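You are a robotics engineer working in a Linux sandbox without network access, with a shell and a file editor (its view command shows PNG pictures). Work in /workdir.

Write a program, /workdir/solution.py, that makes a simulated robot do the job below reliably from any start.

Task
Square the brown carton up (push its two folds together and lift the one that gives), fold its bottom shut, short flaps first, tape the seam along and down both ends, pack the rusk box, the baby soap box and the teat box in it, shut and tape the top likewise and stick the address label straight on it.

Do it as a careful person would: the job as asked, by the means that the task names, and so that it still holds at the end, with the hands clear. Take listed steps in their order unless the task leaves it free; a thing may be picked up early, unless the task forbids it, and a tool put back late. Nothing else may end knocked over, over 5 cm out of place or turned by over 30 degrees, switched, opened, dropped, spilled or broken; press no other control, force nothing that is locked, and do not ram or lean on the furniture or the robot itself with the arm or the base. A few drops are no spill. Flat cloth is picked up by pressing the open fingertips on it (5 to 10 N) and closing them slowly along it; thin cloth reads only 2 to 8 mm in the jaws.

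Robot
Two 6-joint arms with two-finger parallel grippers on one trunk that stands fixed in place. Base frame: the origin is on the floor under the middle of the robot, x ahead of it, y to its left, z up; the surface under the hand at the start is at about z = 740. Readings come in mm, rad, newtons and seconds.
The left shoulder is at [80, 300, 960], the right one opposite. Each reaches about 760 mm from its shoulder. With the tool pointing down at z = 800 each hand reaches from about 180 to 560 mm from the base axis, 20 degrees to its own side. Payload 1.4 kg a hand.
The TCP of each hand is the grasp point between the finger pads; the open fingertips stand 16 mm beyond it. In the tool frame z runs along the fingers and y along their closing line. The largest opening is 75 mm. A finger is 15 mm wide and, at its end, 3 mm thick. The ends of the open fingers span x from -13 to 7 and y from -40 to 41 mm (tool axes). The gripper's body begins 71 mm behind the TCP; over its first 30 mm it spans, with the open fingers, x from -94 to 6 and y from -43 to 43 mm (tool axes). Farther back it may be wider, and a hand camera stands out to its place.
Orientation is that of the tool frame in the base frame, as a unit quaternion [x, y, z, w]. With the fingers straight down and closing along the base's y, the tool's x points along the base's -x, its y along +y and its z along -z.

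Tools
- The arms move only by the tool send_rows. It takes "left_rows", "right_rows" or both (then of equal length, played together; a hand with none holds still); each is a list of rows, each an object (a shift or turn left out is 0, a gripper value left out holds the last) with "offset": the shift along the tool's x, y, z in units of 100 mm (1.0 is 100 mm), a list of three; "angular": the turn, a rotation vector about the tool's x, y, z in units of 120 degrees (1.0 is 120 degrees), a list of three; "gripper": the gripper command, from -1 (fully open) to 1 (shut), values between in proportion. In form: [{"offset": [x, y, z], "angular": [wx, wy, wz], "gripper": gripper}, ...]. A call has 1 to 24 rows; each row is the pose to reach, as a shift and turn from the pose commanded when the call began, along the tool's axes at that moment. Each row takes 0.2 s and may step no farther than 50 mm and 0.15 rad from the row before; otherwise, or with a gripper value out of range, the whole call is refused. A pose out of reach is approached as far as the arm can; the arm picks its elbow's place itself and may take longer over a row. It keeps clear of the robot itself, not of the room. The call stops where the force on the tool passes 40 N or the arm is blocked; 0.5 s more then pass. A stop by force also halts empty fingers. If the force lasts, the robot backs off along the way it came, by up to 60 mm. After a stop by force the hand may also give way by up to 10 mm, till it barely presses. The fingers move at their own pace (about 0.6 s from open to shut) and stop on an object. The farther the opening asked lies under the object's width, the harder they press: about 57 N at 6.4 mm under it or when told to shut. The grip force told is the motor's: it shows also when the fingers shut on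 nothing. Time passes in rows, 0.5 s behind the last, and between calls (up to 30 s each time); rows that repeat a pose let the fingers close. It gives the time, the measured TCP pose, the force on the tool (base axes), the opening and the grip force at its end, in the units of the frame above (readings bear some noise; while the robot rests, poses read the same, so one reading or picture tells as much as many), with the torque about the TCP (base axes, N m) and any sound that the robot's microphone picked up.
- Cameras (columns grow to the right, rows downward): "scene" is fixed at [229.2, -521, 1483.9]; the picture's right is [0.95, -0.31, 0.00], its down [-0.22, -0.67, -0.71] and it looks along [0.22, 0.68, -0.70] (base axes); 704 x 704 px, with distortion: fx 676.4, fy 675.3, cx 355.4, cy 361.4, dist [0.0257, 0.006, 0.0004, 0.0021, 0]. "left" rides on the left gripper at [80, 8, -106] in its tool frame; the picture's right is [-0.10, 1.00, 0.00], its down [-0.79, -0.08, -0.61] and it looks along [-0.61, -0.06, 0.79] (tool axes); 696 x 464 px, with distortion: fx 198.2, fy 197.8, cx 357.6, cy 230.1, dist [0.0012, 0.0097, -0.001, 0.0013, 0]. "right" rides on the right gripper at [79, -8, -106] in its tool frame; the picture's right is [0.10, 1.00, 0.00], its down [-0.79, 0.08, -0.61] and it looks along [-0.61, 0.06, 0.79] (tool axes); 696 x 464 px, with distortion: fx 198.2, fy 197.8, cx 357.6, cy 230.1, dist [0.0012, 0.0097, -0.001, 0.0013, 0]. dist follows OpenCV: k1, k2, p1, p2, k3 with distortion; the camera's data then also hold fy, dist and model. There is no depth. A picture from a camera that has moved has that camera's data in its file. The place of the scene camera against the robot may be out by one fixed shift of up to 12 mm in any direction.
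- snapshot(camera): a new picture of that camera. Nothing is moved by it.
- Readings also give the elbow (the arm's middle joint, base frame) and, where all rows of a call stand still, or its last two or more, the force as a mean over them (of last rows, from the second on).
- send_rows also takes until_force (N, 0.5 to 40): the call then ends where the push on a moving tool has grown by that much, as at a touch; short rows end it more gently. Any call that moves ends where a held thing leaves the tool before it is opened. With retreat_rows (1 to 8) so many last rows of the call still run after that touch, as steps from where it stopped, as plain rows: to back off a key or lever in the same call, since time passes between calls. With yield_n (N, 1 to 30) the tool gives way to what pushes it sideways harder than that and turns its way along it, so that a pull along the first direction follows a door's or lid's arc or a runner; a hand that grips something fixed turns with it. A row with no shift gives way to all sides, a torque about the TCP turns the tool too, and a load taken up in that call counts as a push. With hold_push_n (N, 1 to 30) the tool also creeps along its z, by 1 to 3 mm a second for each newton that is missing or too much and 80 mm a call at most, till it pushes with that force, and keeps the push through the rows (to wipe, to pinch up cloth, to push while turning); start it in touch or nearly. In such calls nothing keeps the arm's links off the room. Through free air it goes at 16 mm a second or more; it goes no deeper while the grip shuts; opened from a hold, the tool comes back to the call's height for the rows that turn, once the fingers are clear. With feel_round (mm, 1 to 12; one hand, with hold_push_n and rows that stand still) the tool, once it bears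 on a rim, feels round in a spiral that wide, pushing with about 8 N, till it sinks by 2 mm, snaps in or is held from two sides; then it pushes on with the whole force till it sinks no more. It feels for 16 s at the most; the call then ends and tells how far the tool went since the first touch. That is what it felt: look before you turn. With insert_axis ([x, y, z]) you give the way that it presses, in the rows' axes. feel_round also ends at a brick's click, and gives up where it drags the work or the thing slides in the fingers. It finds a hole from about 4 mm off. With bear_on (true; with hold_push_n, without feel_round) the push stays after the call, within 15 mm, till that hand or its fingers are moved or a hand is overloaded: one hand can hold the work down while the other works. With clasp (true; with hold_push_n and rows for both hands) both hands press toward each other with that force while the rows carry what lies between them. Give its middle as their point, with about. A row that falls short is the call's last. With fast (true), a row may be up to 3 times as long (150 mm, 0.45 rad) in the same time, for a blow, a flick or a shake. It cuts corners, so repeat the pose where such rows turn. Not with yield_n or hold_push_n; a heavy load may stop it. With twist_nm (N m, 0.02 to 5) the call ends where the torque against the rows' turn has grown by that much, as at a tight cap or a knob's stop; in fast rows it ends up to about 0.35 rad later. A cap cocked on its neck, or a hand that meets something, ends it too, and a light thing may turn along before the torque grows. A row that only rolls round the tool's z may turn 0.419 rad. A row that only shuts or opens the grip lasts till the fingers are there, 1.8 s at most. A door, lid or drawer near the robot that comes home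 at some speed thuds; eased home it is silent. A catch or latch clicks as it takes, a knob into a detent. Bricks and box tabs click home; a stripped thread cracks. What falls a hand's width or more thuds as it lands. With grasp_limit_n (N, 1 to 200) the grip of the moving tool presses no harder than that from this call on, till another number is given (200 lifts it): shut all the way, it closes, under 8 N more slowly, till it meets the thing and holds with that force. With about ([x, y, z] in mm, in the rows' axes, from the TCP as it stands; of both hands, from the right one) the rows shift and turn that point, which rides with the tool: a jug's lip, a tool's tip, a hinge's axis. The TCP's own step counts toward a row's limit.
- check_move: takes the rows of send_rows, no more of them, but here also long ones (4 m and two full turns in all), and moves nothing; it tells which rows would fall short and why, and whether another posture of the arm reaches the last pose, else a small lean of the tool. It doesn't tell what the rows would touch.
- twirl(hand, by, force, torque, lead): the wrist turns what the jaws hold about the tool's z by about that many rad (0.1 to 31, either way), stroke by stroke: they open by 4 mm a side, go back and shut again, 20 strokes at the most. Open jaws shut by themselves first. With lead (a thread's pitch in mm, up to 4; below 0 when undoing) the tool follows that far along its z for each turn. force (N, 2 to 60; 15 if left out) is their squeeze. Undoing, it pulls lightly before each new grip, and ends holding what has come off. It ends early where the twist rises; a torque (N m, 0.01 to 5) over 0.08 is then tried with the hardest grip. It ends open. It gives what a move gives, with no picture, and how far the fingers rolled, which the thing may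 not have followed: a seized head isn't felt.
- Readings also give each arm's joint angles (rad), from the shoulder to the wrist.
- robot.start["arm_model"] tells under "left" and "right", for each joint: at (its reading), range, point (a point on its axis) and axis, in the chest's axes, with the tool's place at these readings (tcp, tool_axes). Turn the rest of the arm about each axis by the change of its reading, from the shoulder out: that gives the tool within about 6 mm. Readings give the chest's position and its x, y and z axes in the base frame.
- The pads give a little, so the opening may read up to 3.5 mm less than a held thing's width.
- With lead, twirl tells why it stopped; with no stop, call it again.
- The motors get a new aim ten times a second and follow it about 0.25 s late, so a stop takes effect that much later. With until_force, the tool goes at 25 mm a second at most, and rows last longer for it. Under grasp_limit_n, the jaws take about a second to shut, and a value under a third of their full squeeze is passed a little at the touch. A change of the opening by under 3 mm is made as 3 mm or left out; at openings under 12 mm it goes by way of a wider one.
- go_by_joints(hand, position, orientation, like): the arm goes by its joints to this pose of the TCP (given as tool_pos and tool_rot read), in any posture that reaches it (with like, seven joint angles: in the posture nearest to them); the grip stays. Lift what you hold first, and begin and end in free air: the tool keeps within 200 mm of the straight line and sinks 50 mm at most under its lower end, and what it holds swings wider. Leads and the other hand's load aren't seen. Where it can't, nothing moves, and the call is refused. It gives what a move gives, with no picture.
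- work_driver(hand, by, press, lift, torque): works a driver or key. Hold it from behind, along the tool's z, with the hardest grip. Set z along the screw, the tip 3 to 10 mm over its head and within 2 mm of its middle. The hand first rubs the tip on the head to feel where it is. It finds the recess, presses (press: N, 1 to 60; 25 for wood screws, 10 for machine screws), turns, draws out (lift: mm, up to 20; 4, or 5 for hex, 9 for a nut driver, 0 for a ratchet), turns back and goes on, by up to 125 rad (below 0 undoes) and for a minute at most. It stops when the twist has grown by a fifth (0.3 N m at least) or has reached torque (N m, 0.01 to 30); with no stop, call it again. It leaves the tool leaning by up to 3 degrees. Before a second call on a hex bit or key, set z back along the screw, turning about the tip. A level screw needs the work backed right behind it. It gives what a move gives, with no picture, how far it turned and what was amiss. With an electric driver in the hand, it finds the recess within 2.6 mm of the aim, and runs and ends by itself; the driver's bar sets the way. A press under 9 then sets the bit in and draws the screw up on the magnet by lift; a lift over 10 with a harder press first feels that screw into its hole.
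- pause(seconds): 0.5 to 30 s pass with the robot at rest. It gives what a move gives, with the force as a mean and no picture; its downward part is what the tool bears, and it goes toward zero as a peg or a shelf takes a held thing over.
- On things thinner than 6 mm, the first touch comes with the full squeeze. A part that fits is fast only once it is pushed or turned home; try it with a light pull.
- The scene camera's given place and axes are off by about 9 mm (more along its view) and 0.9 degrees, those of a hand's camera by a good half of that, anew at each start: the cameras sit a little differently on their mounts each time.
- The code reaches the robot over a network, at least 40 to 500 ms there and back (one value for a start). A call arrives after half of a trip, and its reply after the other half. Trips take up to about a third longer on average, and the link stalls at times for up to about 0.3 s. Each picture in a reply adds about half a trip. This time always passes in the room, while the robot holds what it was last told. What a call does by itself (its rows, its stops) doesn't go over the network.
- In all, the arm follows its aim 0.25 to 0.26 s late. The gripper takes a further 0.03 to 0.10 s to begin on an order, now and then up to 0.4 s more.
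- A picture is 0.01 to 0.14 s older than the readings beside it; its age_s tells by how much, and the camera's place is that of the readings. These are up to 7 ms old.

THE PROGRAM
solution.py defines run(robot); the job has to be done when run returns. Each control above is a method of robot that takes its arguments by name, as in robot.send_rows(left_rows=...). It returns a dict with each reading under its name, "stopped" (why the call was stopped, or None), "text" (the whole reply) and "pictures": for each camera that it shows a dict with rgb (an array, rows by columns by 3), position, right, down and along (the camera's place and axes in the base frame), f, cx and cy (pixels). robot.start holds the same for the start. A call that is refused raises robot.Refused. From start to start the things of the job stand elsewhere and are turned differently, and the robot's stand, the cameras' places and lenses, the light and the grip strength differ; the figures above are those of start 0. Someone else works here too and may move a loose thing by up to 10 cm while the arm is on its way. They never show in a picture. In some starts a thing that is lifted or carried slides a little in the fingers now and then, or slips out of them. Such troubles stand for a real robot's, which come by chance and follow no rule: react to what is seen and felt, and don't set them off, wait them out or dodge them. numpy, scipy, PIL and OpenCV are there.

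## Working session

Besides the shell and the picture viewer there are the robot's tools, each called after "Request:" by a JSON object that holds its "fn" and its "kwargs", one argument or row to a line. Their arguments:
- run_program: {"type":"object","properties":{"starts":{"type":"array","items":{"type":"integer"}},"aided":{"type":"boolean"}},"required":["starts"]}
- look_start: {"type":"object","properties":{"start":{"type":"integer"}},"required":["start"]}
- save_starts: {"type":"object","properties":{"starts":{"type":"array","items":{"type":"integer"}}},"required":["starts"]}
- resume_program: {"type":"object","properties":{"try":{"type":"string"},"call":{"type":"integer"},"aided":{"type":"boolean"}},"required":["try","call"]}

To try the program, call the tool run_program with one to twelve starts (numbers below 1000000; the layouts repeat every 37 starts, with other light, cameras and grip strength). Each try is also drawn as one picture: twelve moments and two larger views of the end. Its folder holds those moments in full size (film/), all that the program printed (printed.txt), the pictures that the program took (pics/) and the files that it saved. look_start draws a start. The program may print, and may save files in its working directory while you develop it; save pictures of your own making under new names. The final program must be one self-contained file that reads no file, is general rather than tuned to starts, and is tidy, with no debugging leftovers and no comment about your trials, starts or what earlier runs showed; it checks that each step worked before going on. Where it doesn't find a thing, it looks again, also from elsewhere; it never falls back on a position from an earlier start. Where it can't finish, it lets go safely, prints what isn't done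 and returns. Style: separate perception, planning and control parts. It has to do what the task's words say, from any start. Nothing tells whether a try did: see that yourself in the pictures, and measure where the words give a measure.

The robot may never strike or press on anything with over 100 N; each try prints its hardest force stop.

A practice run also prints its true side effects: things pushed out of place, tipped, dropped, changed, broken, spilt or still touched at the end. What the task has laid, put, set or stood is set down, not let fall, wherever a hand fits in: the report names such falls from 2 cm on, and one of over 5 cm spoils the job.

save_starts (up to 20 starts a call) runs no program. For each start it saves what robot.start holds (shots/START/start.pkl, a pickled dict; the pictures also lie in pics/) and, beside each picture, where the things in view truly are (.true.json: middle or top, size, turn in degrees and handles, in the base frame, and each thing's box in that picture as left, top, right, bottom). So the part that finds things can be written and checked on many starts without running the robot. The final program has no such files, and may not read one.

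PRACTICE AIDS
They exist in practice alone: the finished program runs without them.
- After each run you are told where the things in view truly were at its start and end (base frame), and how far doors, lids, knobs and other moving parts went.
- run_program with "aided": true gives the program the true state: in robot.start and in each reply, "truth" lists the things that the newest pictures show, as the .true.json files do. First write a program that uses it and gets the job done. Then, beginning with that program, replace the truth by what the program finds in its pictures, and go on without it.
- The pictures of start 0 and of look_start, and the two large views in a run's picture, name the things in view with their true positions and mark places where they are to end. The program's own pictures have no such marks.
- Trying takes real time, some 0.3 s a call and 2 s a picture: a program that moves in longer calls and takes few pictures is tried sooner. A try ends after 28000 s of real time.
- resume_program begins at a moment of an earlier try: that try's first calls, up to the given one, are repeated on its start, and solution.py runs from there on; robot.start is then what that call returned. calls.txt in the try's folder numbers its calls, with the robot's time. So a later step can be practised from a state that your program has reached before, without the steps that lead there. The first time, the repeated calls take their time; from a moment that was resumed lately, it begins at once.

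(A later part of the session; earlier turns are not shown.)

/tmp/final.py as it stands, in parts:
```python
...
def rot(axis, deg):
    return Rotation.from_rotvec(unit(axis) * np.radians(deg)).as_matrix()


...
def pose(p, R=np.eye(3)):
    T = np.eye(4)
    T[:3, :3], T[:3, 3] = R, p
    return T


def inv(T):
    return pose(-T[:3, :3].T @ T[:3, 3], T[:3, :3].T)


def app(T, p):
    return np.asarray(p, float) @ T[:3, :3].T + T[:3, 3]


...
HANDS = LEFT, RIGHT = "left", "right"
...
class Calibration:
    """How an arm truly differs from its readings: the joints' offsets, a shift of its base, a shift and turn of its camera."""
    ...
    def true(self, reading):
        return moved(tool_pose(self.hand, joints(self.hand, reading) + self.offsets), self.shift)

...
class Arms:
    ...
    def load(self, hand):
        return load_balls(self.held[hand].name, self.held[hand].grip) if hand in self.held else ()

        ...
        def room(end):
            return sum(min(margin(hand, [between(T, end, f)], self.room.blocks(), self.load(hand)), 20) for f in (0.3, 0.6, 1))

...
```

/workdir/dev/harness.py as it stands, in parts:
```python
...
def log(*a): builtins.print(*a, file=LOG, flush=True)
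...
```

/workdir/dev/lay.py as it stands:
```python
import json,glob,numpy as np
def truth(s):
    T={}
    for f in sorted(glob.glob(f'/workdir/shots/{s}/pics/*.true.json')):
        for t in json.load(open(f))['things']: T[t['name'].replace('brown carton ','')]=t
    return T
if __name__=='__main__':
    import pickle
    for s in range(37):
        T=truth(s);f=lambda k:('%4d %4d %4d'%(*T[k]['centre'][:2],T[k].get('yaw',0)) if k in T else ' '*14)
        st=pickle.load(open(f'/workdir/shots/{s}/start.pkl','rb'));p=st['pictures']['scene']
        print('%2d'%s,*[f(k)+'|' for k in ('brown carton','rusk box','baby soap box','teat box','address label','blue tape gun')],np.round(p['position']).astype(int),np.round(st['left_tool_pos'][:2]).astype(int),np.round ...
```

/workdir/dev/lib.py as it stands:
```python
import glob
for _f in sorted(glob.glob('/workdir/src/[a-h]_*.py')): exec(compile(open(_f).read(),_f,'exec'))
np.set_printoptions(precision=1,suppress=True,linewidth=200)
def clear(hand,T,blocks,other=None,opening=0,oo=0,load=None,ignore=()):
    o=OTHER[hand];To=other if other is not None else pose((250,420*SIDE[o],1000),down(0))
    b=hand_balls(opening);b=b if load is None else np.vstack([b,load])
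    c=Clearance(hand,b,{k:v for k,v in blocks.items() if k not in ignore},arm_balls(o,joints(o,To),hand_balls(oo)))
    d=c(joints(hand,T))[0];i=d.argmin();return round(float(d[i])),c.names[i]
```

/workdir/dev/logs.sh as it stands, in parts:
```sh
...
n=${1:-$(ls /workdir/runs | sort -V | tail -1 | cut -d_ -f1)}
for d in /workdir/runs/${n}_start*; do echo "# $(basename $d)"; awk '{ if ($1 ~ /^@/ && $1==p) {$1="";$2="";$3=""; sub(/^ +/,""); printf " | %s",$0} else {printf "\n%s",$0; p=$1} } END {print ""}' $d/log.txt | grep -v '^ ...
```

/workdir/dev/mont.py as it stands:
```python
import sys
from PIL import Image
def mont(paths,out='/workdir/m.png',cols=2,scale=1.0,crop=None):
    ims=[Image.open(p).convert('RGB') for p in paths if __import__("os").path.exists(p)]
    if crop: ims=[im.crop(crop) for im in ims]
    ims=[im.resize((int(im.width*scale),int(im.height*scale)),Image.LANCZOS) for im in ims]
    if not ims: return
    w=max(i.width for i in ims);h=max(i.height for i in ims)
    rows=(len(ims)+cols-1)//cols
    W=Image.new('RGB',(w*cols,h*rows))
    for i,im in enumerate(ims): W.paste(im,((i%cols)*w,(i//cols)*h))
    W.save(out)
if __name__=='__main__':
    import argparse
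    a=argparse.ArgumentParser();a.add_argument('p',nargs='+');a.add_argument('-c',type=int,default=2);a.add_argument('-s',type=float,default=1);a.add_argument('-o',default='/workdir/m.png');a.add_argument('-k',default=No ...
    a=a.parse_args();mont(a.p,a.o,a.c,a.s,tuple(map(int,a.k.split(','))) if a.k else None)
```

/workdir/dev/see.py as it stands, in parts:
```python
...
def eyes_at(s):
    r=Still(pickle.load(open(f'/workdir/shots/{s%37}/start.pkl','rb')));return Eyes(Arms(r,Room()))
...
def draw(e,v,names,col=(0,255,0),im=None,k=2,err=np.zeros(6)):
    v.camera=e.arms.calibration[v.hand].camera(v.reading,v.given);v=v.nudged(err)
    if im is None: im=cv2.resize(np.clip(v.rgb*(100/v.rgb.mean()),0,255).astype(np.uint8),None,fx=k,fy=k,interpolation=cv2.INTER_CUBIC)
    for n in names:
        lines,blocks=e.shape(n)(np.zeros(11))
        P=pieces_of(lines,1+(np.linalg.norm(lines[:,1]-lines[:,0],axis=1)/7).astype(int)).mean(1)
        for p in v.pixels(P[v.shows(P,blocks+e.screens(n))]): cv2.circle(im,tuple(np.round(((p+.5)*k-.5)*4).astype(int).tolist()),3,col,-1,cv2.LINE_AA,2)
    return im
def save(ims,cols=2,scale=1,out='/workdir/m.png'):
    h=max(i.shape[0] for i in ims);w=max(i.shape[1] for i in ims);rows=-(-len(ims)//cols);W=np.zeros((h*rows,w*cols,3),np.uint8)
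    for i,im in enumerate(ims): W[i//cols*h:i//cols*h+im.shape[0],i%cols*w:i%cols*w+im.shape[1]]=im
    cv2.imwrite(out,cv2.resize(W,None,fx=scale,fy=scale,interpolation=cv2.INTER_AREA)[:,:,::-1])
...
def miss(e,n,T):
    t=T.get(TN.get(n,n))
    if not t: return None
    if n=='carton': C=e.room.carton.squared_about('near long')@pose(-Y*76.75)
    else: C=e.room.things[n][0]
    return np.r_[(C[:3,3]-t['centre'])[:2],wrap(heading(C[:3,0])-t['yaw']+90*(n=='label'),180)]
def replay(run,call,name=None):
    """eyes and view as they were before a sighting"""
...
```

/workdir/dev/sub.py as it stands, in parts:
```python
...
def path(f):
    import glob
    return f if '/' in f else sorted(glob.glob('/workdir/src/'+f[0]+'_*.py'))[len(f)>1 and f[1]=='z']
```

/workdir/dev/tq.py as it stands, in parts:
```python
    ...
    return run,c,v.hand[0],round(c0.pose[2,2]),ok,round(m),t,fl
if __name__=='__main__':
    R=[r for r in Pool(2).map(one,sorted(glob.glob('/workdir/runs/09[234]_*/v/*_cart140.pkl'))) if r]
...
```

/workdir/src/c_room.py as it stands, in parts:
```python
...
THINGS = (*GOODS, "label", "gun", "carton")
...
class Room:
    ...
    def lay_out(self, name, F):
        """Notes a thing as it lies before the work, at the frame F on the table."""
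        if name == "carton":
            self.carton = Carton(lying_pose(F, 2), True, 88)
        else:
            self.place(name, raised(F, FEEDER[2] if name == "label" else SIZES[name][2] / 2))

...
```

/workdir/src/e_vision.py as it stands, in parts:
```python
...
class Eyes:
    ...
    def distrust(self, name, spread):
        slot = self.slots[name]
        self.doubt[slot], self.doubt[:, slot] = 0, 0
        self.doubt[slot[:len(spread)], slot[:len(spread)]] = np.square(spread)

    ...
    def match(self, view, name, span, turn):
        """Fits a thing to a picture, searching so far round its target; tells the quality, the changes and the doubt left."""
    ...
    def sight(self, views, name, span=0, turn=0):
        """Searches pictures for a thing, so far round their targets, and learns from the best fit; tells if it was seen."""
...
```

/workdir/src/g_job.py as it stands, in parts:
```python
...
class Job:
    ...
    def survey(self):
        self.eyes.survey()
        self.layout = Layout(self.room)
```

View /workdir/m.png

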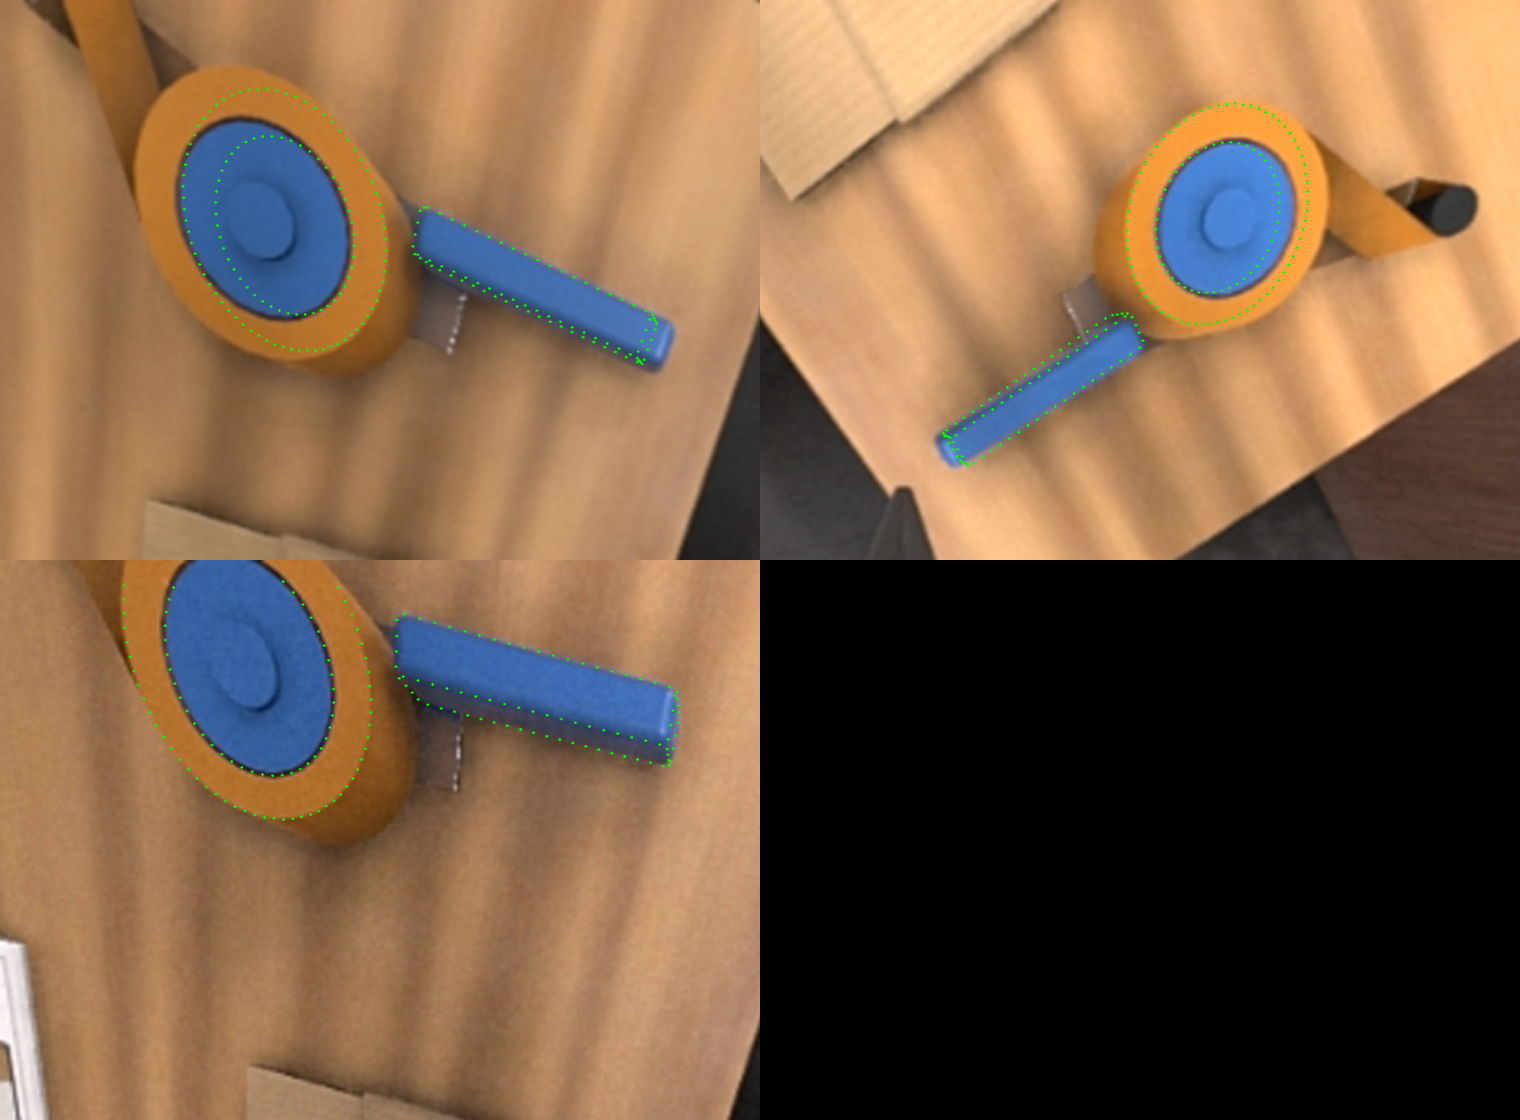

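```bash
cd /workdir && cat runs/096_start27/pics/015_right.json; echo; cat runs/096_start26/pics/015_right.json; echo; python3 - <<'E'
import sys;sys.path.insert(0,'dev')
from lib import *
import pickle
for s in range(37):
    d=pickle.load(open(f'shots/{s}/start.pkl','rb'))
    o=[]
    for h in HANDS:
        p=d['pictures'][h]; T=pose(d[h+'_tool_pos'],Rotation.from_quat(d[h+'_tool_rot']).as_matrix())
        o.append((np.round(app(inv(T),p['position'])).astype(int).tolist(),np.round(T[:3,:3].T@p['along'],2).tolist(),p['f'],p['cx'],p['cy']))
    if s in (0,1,25,26,27,28): print(s,*o)
E
python3 dev/mont.py shots/2[4-9]/pics/*right.png -c 3 -s 0.7
```

```text
{"position": [333.7, -401.6, 1147.2], "right": [-0.957, -0.2761, -0.0891], "down": [-0.29, 0.903, 0.3171], "along": [-0.007, 0.3293, -0.9441], "f": 198.2, "cx": 357.6, "cy": 230.1, "fy": 197.8, "dist": [0.0012, 0.0097, -0.001, 0.0013, 0], "model": "radial", "age_s": 0.024}
{"position": [334.0, -402.1, 1145.5], "right": [-0.9566, -0.2779, -0.0875], "down": [-0.2912, 0.9021, 0.3185], "along": [-0.0097, 0.3302, -0.9439], "f": 198.2, "cx": 357.6, "cy": 230.1, "fy": 197.8, "dist": [0.0012, 0.0097, -0.001, 0.0013, 0], "model": "radial", "age_s": 0.049}
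0 ([79, 7, -106], [-0.61, -0.06, 0.79], 198.2, 357.6, 230.1) ([79, -9, -107], [-0.61, 0.06, 0.79], 198.2, 357.6, 230.1)
1 ([79, 7, -106], [-0.61, -0.06, 0.79], 198.2, 357.6, 230.1) ([79, -9, -107], [-0.61, 0.06, 0.79], 198.2, 357.6, 230.1)
25 ([79, 7, -106], [-0.61, -0.06, 0.79], 198.2, 357.6, 230.1) ([79, -9, -107], [-0.61, 0.06, 0.79], 198.2, 357.6, 230.1)
26 ([79, 7, -106], [-0.61, -0.06, 0.79], 198.2, 357.6, 230.1) ([79, -9, -107], [-0.61, 0.06, 0.79], 198.2, 357.6, 230.1)
27 ([79, 7, -106], [-0.61, -0.06, 0.79], 198.2, 357.6, 230.1) ([79, -9, -107], [-0.61, 0.06, 0.79], 198.2, 357.6, 230.1)
28 ([79, 8, -107], [-0.61, -0.06, 0.79], 198.2, 357.6, 230.1) ([79, -9, -107], [-0.61, 0.06, 0.79], 198.2, 357.6, 230.1)
```

View /workdir/m.png

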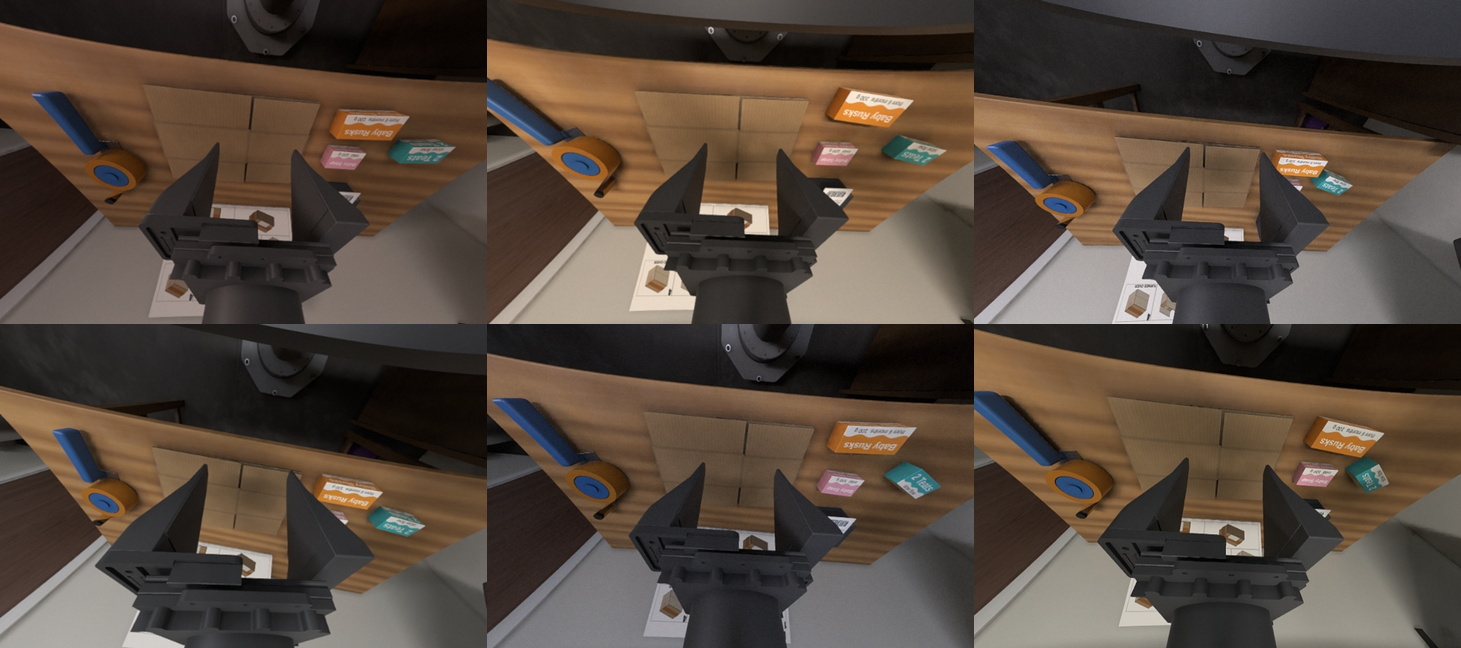

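```bash
cd /workdir && grep -n "class Calibration" -A62 src/*.py | cut -d- -f3- ; ls dev
```

```text
src/b_arm.py:99:class Calibration:
    """How an arm truly differs from its readings: the joints' offsets, a shift of its base, a shift and turn of its camera."""

    SPREAD = np.array([0.5, 0.6, 0.8, 3.5, 2, 2, 2, 2, 2, 3.5, 3.5, 3.5, 0.35, 0.35, 0.35])

    def __init__(self, hand, errors=np.zeros(15)):
        self.hand, self.errors, self.offsets = hand, errors, np.radians(errors[:6])
        home = pose(arm_base(hand) + 220 * X, down())
        self.shift = errors[6:9] + (home - tool_pose(hand, joints(hand, home) + self.offsets))[:3, 3]

    def nudged(self, change):
        return Calibration(self.hand, self.errors + change)

    def true(self, reading):
        return moved(tool_pose(self.hand, joints(self.hand, reading) + self.offsets), self.shift)

    def camera(self, reading, given):
        return self.true(reading) @ inv(reading) @ given @ nudged(np.eye(4), self.errors[9:])

    def command(self, T):
        """What to command for the true pose T; at a joint's limit only the fingertips' place is made good."""
        for T in tipped_outward(self.hand, T):
            q = joints(self.hand, moved(T, -self.shift)) - self.offsets
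            if q[2] > ELBOW_BEND + 0.15:
                break
        for _ in range(8):
            command = tool_pose(self.hand, np.clip(q, JOINT_LOW + 0.02, JOINT_HIGH - 0.02))
            miss = tip_of(T) - tip_of(self.true(command))
            if np.linalg.norm(miss) < 0.2:
                break
            q = joints(self.hand, moved(command, miss))
        if np.linalg.norm(miss) > 8:
            raise Trouble(f"out of the {self.hand} arm's reach")
        return command


def hand_balls(opening):
    """The hand as rows of x, y, z and radius in the tool frame."""
    balls = []
    for z, thick, x0 in ((15, 1.5, -8), (5, 3.5, -13), (-10, 6.5, -20), (-25, 12, -33), (-40, 18, -52), (-55, 24, -78)):
        for x in np.linspace(x0, 7, 2 if z > -20 else 4):
            balls += [(x, side * (opening / 2 + y), z, 0) for side in (-1, 1) for y in (0, thick)]
    balls += [(x, y, z, 0) for z in (-71, -101) for x in np.linspace(-94, 6, 5) for y in np.linspace(-50, 50, 5)]
    balls += [(-44, 0, z, 35) for z in (-120, -145, -170)] + [(x, 0, x / 6 - 125, 6) for x in (10, 35, 60)]
    return np.array(balls + [(84, 0, -112, 20)], float)


def arm_balls(hand, q, tool_balls):
    """Centres (rows of q x balls x 3) and radii of the balls that cover a hand and its arm."""
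    T, axes, points = chain(hand, np.atleast_2d(q))
    wrist_motor = points[:, None, 4] + 53 * SIDE[hand] * axes[:, None, 4]
    elbow_housing = 0.85 * points[:, None, 2] + 0.15 * points[:, None, 3]
    centres = [tool_balls[:, :3] @ T[:, :3, :3].transpose(0, 2, 1) + T[:, None, :3, 3], wrist_motor, elbow_housing]
    radii = [tool_balls[:, 3], [36, 85]]
    for joint, radius, parts in ((1, 45, np.linspace(0.4, 1, 5)), (2, 40, np.linspace(0.3, 1, 6)), (3, 40, np.linspace(0, 1, 3))):
        a, b = points[:, None, joint], points[:, None, joint + 1]
        centres.append(a + (b - a) * parts[:, None])
        radii.append(np.full(len(parts), radius))
    return np.concatenate(centres, 1), np.concatenate(radii)
__pycache__
bot.py
build.sh
cq.py
dry.py
dry2.py
final.py
gq.py
grips.py
harness.py
inject.py
kin.py
lab.py
last.sh
lay.py
lib.py
logs.sh
lq.py
mont.py
plan.py
see.py
steps.py
sub.py
top.py
tq.py
track.py
vis.py
world.py
```

```bash
cd /workdir/dev && python3 - <<'E'
from see import *
np.set_printoptions(suppress=True,precision=1,linewidth=200)
import re
for r in sorted(glob.glob('/workdir/runs/09[3-6]_start*')):
    fs=sorted(glob.glob(r+'/st/*.pkl'),key=lambda f:int(re.findall(r'(\d+)\.pkl',f)[0]))
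    if not fs: continue
    st=pickle.load(open(fs[-1],'rb'))
    for h in HANDS: print(r[-11:],h[0],st['errors'][h])
E
```

```text
/093_start1 l [ 0.2  0.4  0.6  1.4  0.5  0.8 -0.3 -0.5 -1.5  1.6  1.7 -2.4  0.  -0.  -0.1]
/093_start1 r [-0.4 -0.5 -0.4  0.9 -0.5  2.3  0.5  0.1 -0.5  1.1 -3.1 -4.3 -0.5  0.1  0.1]
093_start15 l [-0.2  1.  -0.1 -1.5  0.   1.2 -1.7 -0.4 -1.8 -0.1  4.7  5.5 -0.4 -0.5 -0.4]
093_start15 r [-0.3 -0.1  0.  -1.7 -1.1  0.  -0.6  1.  -2.8  3.1 -1.3  9.9 -0.8 -0.  -0.1]
093_start18 l [ 0.1  0.5  0.5  0.4  0.3 -4.6  0.1 -1.1 -1.9  1.4  5.1  2.2  0.1  0.4  0.5]
093_start18 r [-0.2  0.1 -0.7 -2.9 -0.3  2.3 -0.3 -0.2 -3.2  3.9 -0.4  7.5 -0.1 -0.4 -0.3]
093_start33 l [-0.6  0.8  0.3 -3.3 -2.1 -0.8  1.4  1.  -2.3 -0.2 -0.1 -5.5 -0.1  0.   0.1]
093_start33 r [ 0.2 -0.2 -0.5  1.1  1.9 -1.5 -0.6  0.2 -1.   2.9  4.1 -0.5 -0.2  0.  -0.1]
/094_start1 l [-0.   0.2  0.3  1.6  0.5  0.7 -1.1 -0.5 -2.1  0.4  1.2 -2.6 -0.1  0.1  0. ]
/094_start1 r [-0.4 -0.2 -0.1  0.4 -0.6  2.2  1.8 -0.1 -1.4  0.4 -2.8 -5.4 -0.6  0.2  0.2]
094_start15 l [-0.2  0.5 -0.  -1.1 -0.2  1.2 -1.4 -0.9 -3.6  0.1  3.6  5.  -0.6 -0.3 -0.3]
094_start15 r [-0.3 -0.1 -0.7 -1.  -1.1 -0.1 -0.8  0.4 -2.1  3.4  0.1 10.4 -0.5 -0.1 -0.1]
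094_start18 l [-0.1  0.3  0.3  0.5  0.3 -4.9 -0.1 -1.6 -2.5  0.7  4.3  2.2  0.   0.5  0.5]
094_start18 r [-0.2 -0.4 -0.1 -3.2 -0.1  2.5  0.  -0.4 -2.4  3.2  0.3  8.8  0.  -0.3 -0.2]
094_start44 l [ 0.5  0.1  0.2  1.9  2.6  0.3 -0.6  0.9 -0.8  0.7 -0.4 -1.1 -0.  -0.4 -0.3]
094_start44 r [ 0.1 -0.  -0.3 -1.9  0.3  2.   0.6 -0.5  1.3  5.2  1.1 -5.7 -0.1  0.3  0.1]
094_start45 l [-0.   0.1 -0.1 -0.8  1.9 -3.5 -0.4 -0.2 -0.5  2.1 -2.3 -5.5 -0.1 -0.   0. ]
094_start45 r [-0.3  0.5 -0.3  2.6 -1.3  4.1  2.4 -0.4  1.1  1.1  3.6 -0.7 -0.6 -0.3 -0.1]
094_start46 l [ 0.4 -0.4  0.3  3.   2.3 -1.  -1.5 -1.1 -1.3  1.9  2.7 -6.2 -0.4 -0.1 -0.1]
094_start46 r [-0.1 -0.1 -0.2  5.9  0.9 -0.7  3.4  0.3 -0.2 -2.4 -4.7  1.1 -0.2  0.2  0.2]
094_start49 l [ 0.   0.1  0.4  0.6 -0.9  3.   0.3 -0.4 -1.  -1.3  4.7  0.9 -0.6  0.2  0.1]
094_start49 r [-0.3  0.5  0.1 -3.   0.4 -2.5 -0.6 -0.5  0.2  0.5  0.5 -2.4 -0.6 -0.5 -0.5]
094_start50 l [-0.1  0.1  0.1 -1.   0.4  0.8 -1.1  1.3 -2.3 -0.6 -1.8  2.8 -0.1 -0.1 -0. ]
094_start50 r [ 0.2  0.2  0.3  0.1  1.2  2.7  0.9  0.3  0.   7.9 -0.5  5.6 -0.7 -0.3 -0.3]
/095_start1 l [ 0.1  0.1  0.4  1.7  0.6  0.7 -1.1 -1.2 -3.1  0.4  1.6 -2.8 -0.1  0.1  0. ]
/095_start1 r [-0.3 -0.2 -0.   0.3 -0.4  2.4  0.5  0.1  0.2  0.5 -2.4 -3.5 -0.4  0.2  0.2]
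095_start14 l [-0.4  0.2  0.1 -2.9 -0.8 -3.6 -1.4  0.8 -0.5  2.9 -1.6 -6.4  0.1 -0.2 -0.1]
095_start14 r [ 0.   0.1 -0.4  0.5 -0.6  2.2  1.1 -0.1  0.8  3.3  7.5 -1.2 -0.5 -0.1 -0.1]
095_start15 l [-0.2  0.3  0.1 -1.3 -0.1  1.2 -2.2  0.3 -2.6 -0.1  2.7  6.5 -0.7 -0.4 -0.3]
095_start15 r [-0.3 -0.  -0.5 -1.2 -1.1  0.  -0.5  0.3 -2.4  3.2 -0.3 10.6 -0.5 -0.  -0.1]
095_start17 l [-0.  -0.3  0.6 -0.4  1.  -2.  -1.9  1.  -2.8  0.2 -1.6  4.3 -0.3 -0.6 -0.4]
095_start17 r [ 0.1  0.2  0.1  4.4 -0.2 -3.4  1.4 -1.1  0.4  4.4 -2.6 -1.4 -0.1  0.3 -0.1]
095_start18 l [-0.   0.2  0.2  0.6  0.3 -4.9 -0.7 -1.5 -2.6  0.4  3.9  2.1 -0.   0.5  0.5]
095_start18 r [-0.2 -0.3  0.1 -3.4 -0.1  2.5 -0.3  0.1 -2.2  3.2  1.   9.4  0.1 -0.3 -0.2]
095_start19 l [ 0.5 -0.1  0.6  2.3  1.9  1.4 -0.9 -0.1 -1.3 -1.6  4.2 -1.1 -0.5  0.  -0. ]
095_start19 r [-0.4  0.2 -0.2 -0.9 -1.  -0.6  0.8 -2.2  0.2 -0.4  2.9 -1.3 -0.1 -0.1 -0.2]
095_start21 l [-0.9  0.2  0.2 -0.6 -2.5 -2.7 -0.5 -0.  -0.5 -2.   1.9 -5.2  0.1 -0.3 -0.1]
095_start21 r [-0.1  0.1 -0.1 -0.1 -0.2 -2.1  0.7  1.  -0.1  4.1  1.2  6.  -0.2  0.2  0. ]
095_start22 l [-0.3  0.2  0.1  0.7 -1.4 -0.   0.2  0.7 -2.7  4.1 -3.9  4.1 -0.3  0.1 -0. ]
095_start22 r [ 0.3  0.5 -0.   0.4  1.3 -0.8  0.1  0.4  0.8  5.3  1.9 -0.5  0.  -0.4 -0.5]
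/096_start1 l [ 0.2  0.3  0.5  1.5  0.5  0.7 -0.3 -0.8 -2.   0.1  2.  -2.   0.   0.2  0.1]
/096_start1 r [-0.4 -0.5 -0.4  0.9 -0.5  2.4  0.3  0.1 -0.9  1.1 -2.6 -4.6 -0.5  0.1  0.2]
096_start14 l [-0.4  0.   0.  -2.8 -0.7 -3.7 -1.   1.5 -1.2  3.  -1.9 -6.9  0.2 -0.3 -0.1]
096_start14 r [-0.1  0.1 -0.5  0.6 -0.6  2.   1.4 -0.2  1.   3.3  7.2 -1.4 -0.5 -0.1 -0.1]
096_start17 l [ 0.1 -0.3  0.3 -0.   1.1 -1.9 -1.7  0.6 -2.5 -0.  -1.   4.7 -0.1 -0.6 -0.4]
096_start17 r [ 0.2  0.3  0.1  4.3 -0.2 -3.3  1.4 -1.3  1.4  4.  -3.8 -1.3 -0.3  0.3 -0. ]
096_start23 l [ 0.1  0.4  0.2  1.   0.7 -0.4 -0.5 -0.8 -1.6 -0.2  4.  -1.4 -0.5  0.   0. ]
096_start23 r [-0.2  0.4  0.1  2.5  0.   2.5  0.6 -1.4  0.4  4.2  5.8  2.  -0.2  0.  -0. ]
096_start26 l [-0.2 -0.1  0.2  1.5  0.2 -0.  -0.8 -1.7 -1.4  0.6  6.3 -2.  -0.6 -0.1 -0.1]
096_start26 r [-0.5 -0.2  0.2  2.6 -3.1 -0.9  0.8 -0.6  1.3 -0.4 -5.4 -2.1 -0.1  0.2  0.1]
096_start27 l [ 0.7  0.1  0.5  0.9 -0.9 -2.2 -0.4  2.5  0.2  2.5 -0.3 -3.3 -0.2  0.1  0.2]
096_start27 r [-0.3  0.1  0.3 -1.   3.6 -0.9  2.9 -2.1 -0.3  4.1  4.6  6.2 -0.   0.1 -0.1]
096_start28 l [-0.4  0.1  0.  -0.9 -1.3 -0.3 -1.8 -0.4 -1.9 -6.7  1.6 -2.  -0.2 -0.1  0.1]
096_start28 r [-0.3  0.3  0.4  1.7 -0.6  0.6 -0.   0.   2.  -1.4  3.7 -3.6  0.4 -0.3 -0.2]
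096_start33 l [-0.6  0.7  0.2 -3.1 -2.2 -0.7  1.5  1.5 -2.2 -0.5  0.5 -2.5 -0.1  0.1  0.1]
096_start33 r [ 0.3 -0.2 -0.7  1.3  1.9 -1.5 -0.4 -0.  -0.3  3.   4.1  0.  -0.1  0.  -0.1]
```

```bash
cd /workdir/dev && cat > /tmp/cam.py <<'E'
import sys; sys.path.insert(0,'/workdir/dev')
from see import *
np.set_printoptions(suppress=True,precision=1,linewidth=200)
run='096_start27'; ims=[]
from scipy.optimize import minimize
for c in sorted(int(os.path.basename(f).split('_')[0]) for f in glob.glob(f'/workdir/runs/{run}/v/*gun230.pkl'))[:20]:
    e,v=replay(run,c,'gun2')
    if v.hand!='right' or c not in (9,12,39,41): continue
    T={**v.truth}
    e.room.lay_out('gun',pose((503,-459,740),rot(Z,-3)))
    e.room.lay_out('carton',pose((486,-45,740)))
    e.room.lay_out('label',pose((620,190,740)))
    e.arms.calibration['right']=Calibration('right')
    ims.append(draw(e,v,['gun','carton','label'],k=1.2))
save(ims)
E
python3 /tmp/cam.py
```

```text
(no output)
```

View /workdir/m.png

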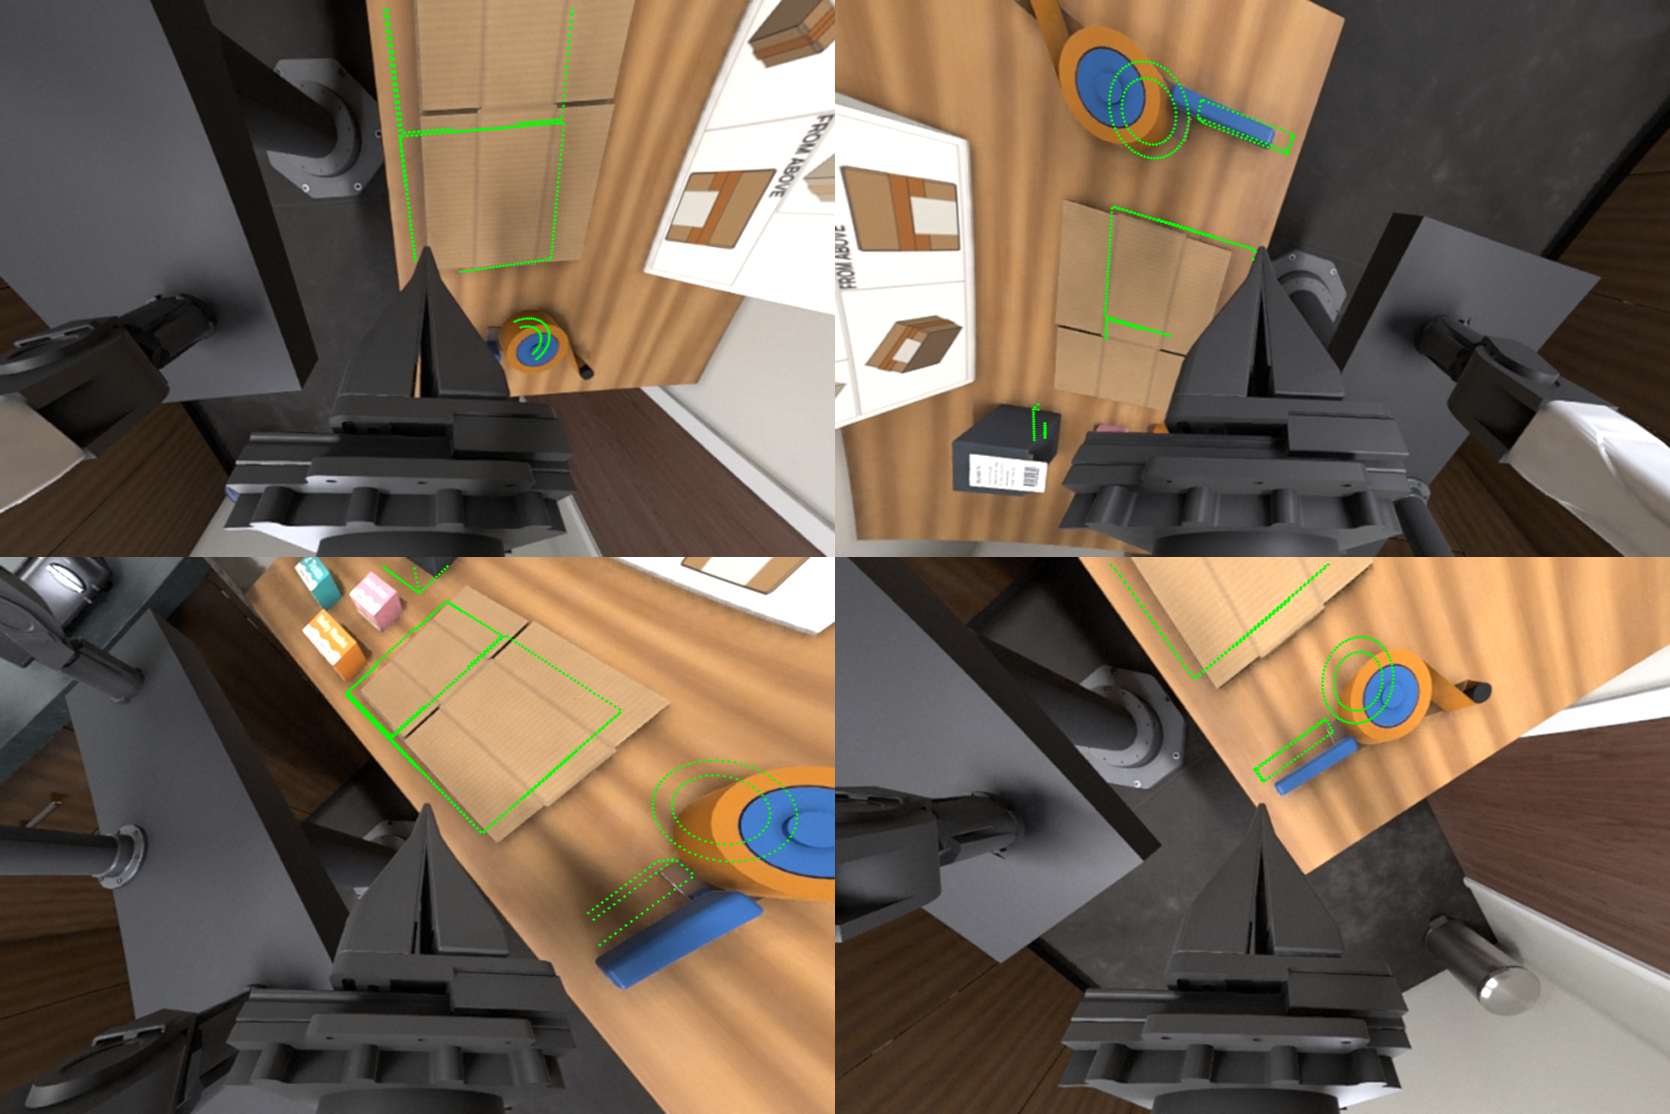

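```bash
cd /workdir/dev && cat > /tmp/cam.py <<'E'
import sys; sys.path.insert(0,'/workdir/dev')
from see import *
np.set_printoptions(suppress=True,precision=1,linewidth=200)
run='096_start27'; ims=[]; V=[]
for c in sorted(int(os.path.basename(f).split('_')[0]) for f in glob.glob(f'/workdir/runs/{run}/v/*gun230.pkl'))[:20]:
    e,v=replay(run,c,'gun2')
    if v.hand=='right': V.append(v); v.c=c
e.room.lay_out('gun',pose((503,-459,740),rot(Z,-3)))
e.room.lay_out('carton',pose((486,-45,740)))
e.room.lay_out('label',pose((620,190,740)))
e.arms.calibration['right']=Calibration('right',np.r_[0,0,0,0,7,np.zeros(10)])
e.doubt*=0; e.distrust('right',Calibration.SPREAD*1.5)
for v in V:
    for n in ('carton','gun'):
        q=e.match(v,n,0,0)[0]; ok=q>.3 and e.sight([v],n); print(v.c,n,round(q,2),e.arms.calibration['right'].errors if ok else '')
E
python3 /tmp/cam.py
```

```text
9 carton 0.31 [ 0.1  0.3  0.5  7.1  3.2 -1.7  1.2 -0.3 -0.3  3.5 -0.3  1.5  0.1  0.1 -0.1]
9 gun 0.36 [ 0.   0.3  0.5  7.2  2.9 -1.8  1.4 -0.5 -0.4  4.5  0.3  2.1  0.1  0.1 -0.1]
12 carton 0.37 [-0.   0.4  0.7  6.8  1.9 -2.   3.1  1.7 -0.9  3.6  1.8  4.2 -0.5 -0.  -0.1]
12 gun 0.48 [-0.   0.4  0.7  6.7  1.7 -2.1  3.4  1.1 -1.2  2.9  1.1  5.  -0.7  0.  -0.1]
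14 carton 0.0 
14 gun 0.0 
33 carton 0.4 [-0.2  0.3  0.5  6.6  1.9 -2.5  1.8  1.3 -1.8  1.8 -0.7  5.7 -0.8  0.  -0.1]
33 gun 0.0 
36 carton 0.32 [ 0.3  1.1  1.   5.3  1.8 -2.1  0.8  0.6 -2.1  2.3 -0.4  6.  -0.9  0.1 -0. ]
36 gun 0.48 [ 0.3  1.   1.   5.3  1.7 -2.   0.6  0.4 -2.2  2.4 -0.5  6.6 -0.9  0.1 -0.1]
39 carton 0.4 [ 0.   0.5  1.1  5.5  1.7 -2.4  0.   1.2 -1.1  2.1 -1.4  8.6 -0.9  0.1 -0. ]
39 gun 0.51 [ 0.1  0.4  0.7  6.   1.7 -2.3  0.5  1.1 -1.1  2.5 -1.3  8.7 -0.9  0.1 -0. ]
41 carton 0.4 [ 0.2  0.4  0.7  5.9  1.7 -2.2  0.7  1.  -1.1  2.4 -1.4  8.9 -0.9  0.2  0. ]
41 gun 0.53 [ 0.3  0.5  0.7  5.7  1.7 -2.2  0.9  0.7 -0.8  2.5 -1.6  9.1 -0.9  0.2  0. ]
44 carton 0.32 [ 0.3  0.6  0.9  5.6  1.7 -2.1  0.6  0.6 -0.7  2.6 -1.6  9.5 -0.8  0.2  0.1]
44 gun 0.54 [ 0.3  0.5  0.9  5.6  1.7 -2.1  0.6  0.5 -0.5  2.4 -1.7  9.7 -0.8  0.2  0.1]
46 carton 0.38 [ 0.3  0.4  1.   5.5  1.6 -2.1  0.8  0.4 -0.8  2.3 -1.3  9.4 -0.8  0.2  0. ]
46 gun 0.55 [ 0.3  0.4  1.1  5.5  1.6 -2.1  1.1  0.3 -0.9  2.1 -1.   9.3 -0.8  0.2  0. ]
48 carton 0.18 
48 gun 0.57 [ 0.5  0.5  0.9  5.6  1.6 -1.9  1.3 -0.1  0.   1.7 -1.1 10.3 -0.7  0.3  0.1]
50 carton 0.0 
50 gun 0.0 
53 carton 0.0 
53 gun 0.51 [ 0.5  0.5  0.9  5.6  1.6 -1.9  1.5 -0.1  0.   1.7 -1.  10.2 -0.8  0.2  0. ]
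```

```bash
cd /workdir/dev && cat lib.py | head -20; grep -n "def lay_out" -A22 ../src/c_room.py; grep -n "^THINGS" ../src/*.py; cat > sq.py <<'E'
"""sq.py SCALE: replay recorded surveys with a spoilt first guess of the calibration"""
import os; os.environ['OMP_NUM_THREADS']=os.environ['OPENBLAS_NUM_THREADS']='1'
from see import *
import re,sys
from multiprocessing import Pool
cv2.setNumThreads(1); np.set_printoptions(suppress=True,precision=1,linewidth=200)
def load(run):
    d='/workdir/runs/'+run; num=lambda f:int(re.findall(r'(\d+)[^/]*$',f)[0])
    sts=sorted(glob.glob(d+'/st/*.pkl'),key=num); log=open(d+'/log.txt').read()
    calls=sorted({int(os.path.basename(f).split('_')[0]) for f in glob.glob(d+'/v/*_gun*.pkl')})
    V=[replay(run,c,'gun')[1] for c in (calls[:15] if '27' not in run else [4,6,9,12,14,33,36,39,41,44,17,20,22]+calls[8:10])]
    st=pickle.load(open(sts[-1],'rb'))['errors']
    if '27' in run: st['right']=np.array([.5,.5,.9,5.6,1.6,-1.9,1.5,0,0,1.7,-1,10.2,-.8,.2,0])
    return V,st
def one(a):
    run,seed,scale=a; V,true=load(run); e=eyes_at(0); rng=np.random.default_rng(seed); D={}
    for h in HANDS:
        D[h]=rng.normal(size=15)*Calibration.SPREAD*np.r_[[scale]*6,[1]*9] if seed else -true[h]
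        e.arms.calibration[h]=Calibration(h,true[h]+D[h])
    it=iter(V); e.views=lambda hand,p,n,count,**k:[v for v,_ in zip([next(it,None) for _ in range(count)],range(9)) if v]
    e.arms.park=lambda h:None; t=time.process_time()
    try: e.survey(); res=''
    except (Trouble,ValueError) as x: res=str(x)
    T={k:t_ for v in V for k,t_ in v.truth.items()}
    m=[np.hypot(*miss(e,n,T)[:2]) for n in THINGS if (n in e.room.things or n=='carton' and e.room.carton) and miss(e,n,T) is not None]
    j=[abs(np.r_[(d:=e.arms.calibration[h].errors-true[h])[1:4].sum(),d[4:6]]).max() for h in HANDS]
    bad=res or max(m)>12 or max(j)>1.5
    return bad,max(m),max(j),time.process_time()-t,f"{run} {seed} L{D['left'][3:6]} R{D['right'][3:6]} miss{np.round(m)} j{np.array(j)} {res}"
if __name__=='__main__':
    runs=['096_start27']+[os.path.basename(r) for r in sorted(glob.glob('/workdir/runs/09[456]_start*')) if not re.search('096_start(1|14|17|27)$|094_start(1|15|18)$',r)]
    jobs=[(r,i and i+100*int((sys.argv+['0'])[2]),float(sys.argv[1])) for i,r in enumerate(runs)]
    R=Pool(2).map(one,jobs,1)
    for r in R:
        if r[0]: print(r[-1])
    print('bad',sum(bool(r[0]) for r in R),'of',len(R),'median',np.median([r[1:4] for r in R],0))
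E
time timeout 570 python3 sq.py 1.6
```

```text
import glob
for _f in sorted(glob.glob('/workdir/src/[a-h]_*.py')): exec(compile(open(_f).read(),_f,'exec'))
np.set_printoptions(precision=1,suppress=True,linewidth=200)
def clear(hand,T,blocks,other=None,opening=0,oo=0,load=None,ignore=()):
    o=OTHER[hand];To=other if other is not None else pose((250,420*SIDE[o],1000),down(0))
    b=hand_balls(opening);b=b if load is None else np.vstack([b,load])
    c=Clearance(hand,b,{k:v for k,v in blocks.items() if k not in ignore},arm_balls(o,joints(o,To),hand_balls(oo)))
    d=c(joints(hand,T))[0];i=d.argmin();return round(float(d[i])),c.names[i]
122:    def lay_out(self, name, F):
123-        """Notes a thing as it lies before the work, at the frame F on the table."""
124-        if name == "carton":
125-            self.carton = Carton(lying_pose(F, 2), True, 88)
126-        else:
127-            self.place(name, raised(F, FEEDER[2] if name == "label" else SIZES[name][2] / 2))
128-
129-    def take_out(self, name):
130-        if name == "carton":
131-            self.carton = None
132-        for part in (name, "feeder") if name == "label" else (name,):
133-            self.things.pop(part, None)
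134-
135-    def blocks(self, but=()):
136-        blocks = {**self.things, **(self.carton.blocks() if self.carton and "carton" not in but else {})}
137-        return {name: b for name, b in blocks.items() if name not in but}
138-
139-
140-class Obstacles:
141-    """Tells for points how far they are from each of some blocks."""
142-
143-    def __init__(self, blocks):
144-        frames = np.array([inv(T) for T, _ in blocks.values()], np.float32)
../src/c_room.py:7:THINGS = (*GOODS, "label", "gun", "carton")
096_start27 0 L[-0.9  0.9  2.2] R[-5.6 -1.6  1.9] miss[ 5.  7.  5.  9. 10.] j[0.1 7.9] not found: gun
094_start44 1 L[-7.3  2.9  1.4] R[-4.4 -0.8  0. ] miss[25. 25. 16. 12.  9.  6.] j[1.3 0. ] 
094_start45 2 L[-13.7   5.8   3.7] R[ 0.7 -2.9  2.7] miss[28. 49.  9.  9.] j[7.  0.6] not found: label, carton
094_start49 4 L[ 3.7 -5.3 -0. ] R[-1.8 -2.8 -2.1] miss[42.  5.  3.  8.  2.  4.] j[0.3 1.2] 
095_start14 7 L[-5.  -1.5 -3.2] R[-10.6  -4.1  -5.9] miss[5. 6. 5. 7. 7.] j[ 0.3 14.2] not found: gun
095_start15 8 L[-2.  -7.4 -0.6] R[-4.7 -1.   1.2] miss[11. 11. 13.  4.  9.] j[4.8 0.7] not found: teat box
095_start21 12 L[ 4.1  5.2 -3.9] R[-0.3  2.   2.1] miss[ 4.  5.  7. 14.  3.  3.] j[1.3 1.5] 
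096_start23 14 L[-16.4  -1.1   4. ] R[-11.9  -2.1   5.4] miss[34. 60. 38. 14.] j[12.4  5.5] not found: label, carton
096_start28 16 L[ 5.8  5.8 -1.2] R[-10.5   3.2  -4.8] miss[24.  4.  8.  5.  3.  1.] j[1.1 0.3] 
bad 9 of 18 median [ 9.1  0.9 18.7]
real	3m40.862s
user	5m43.669s
sys	0m38.759s
```

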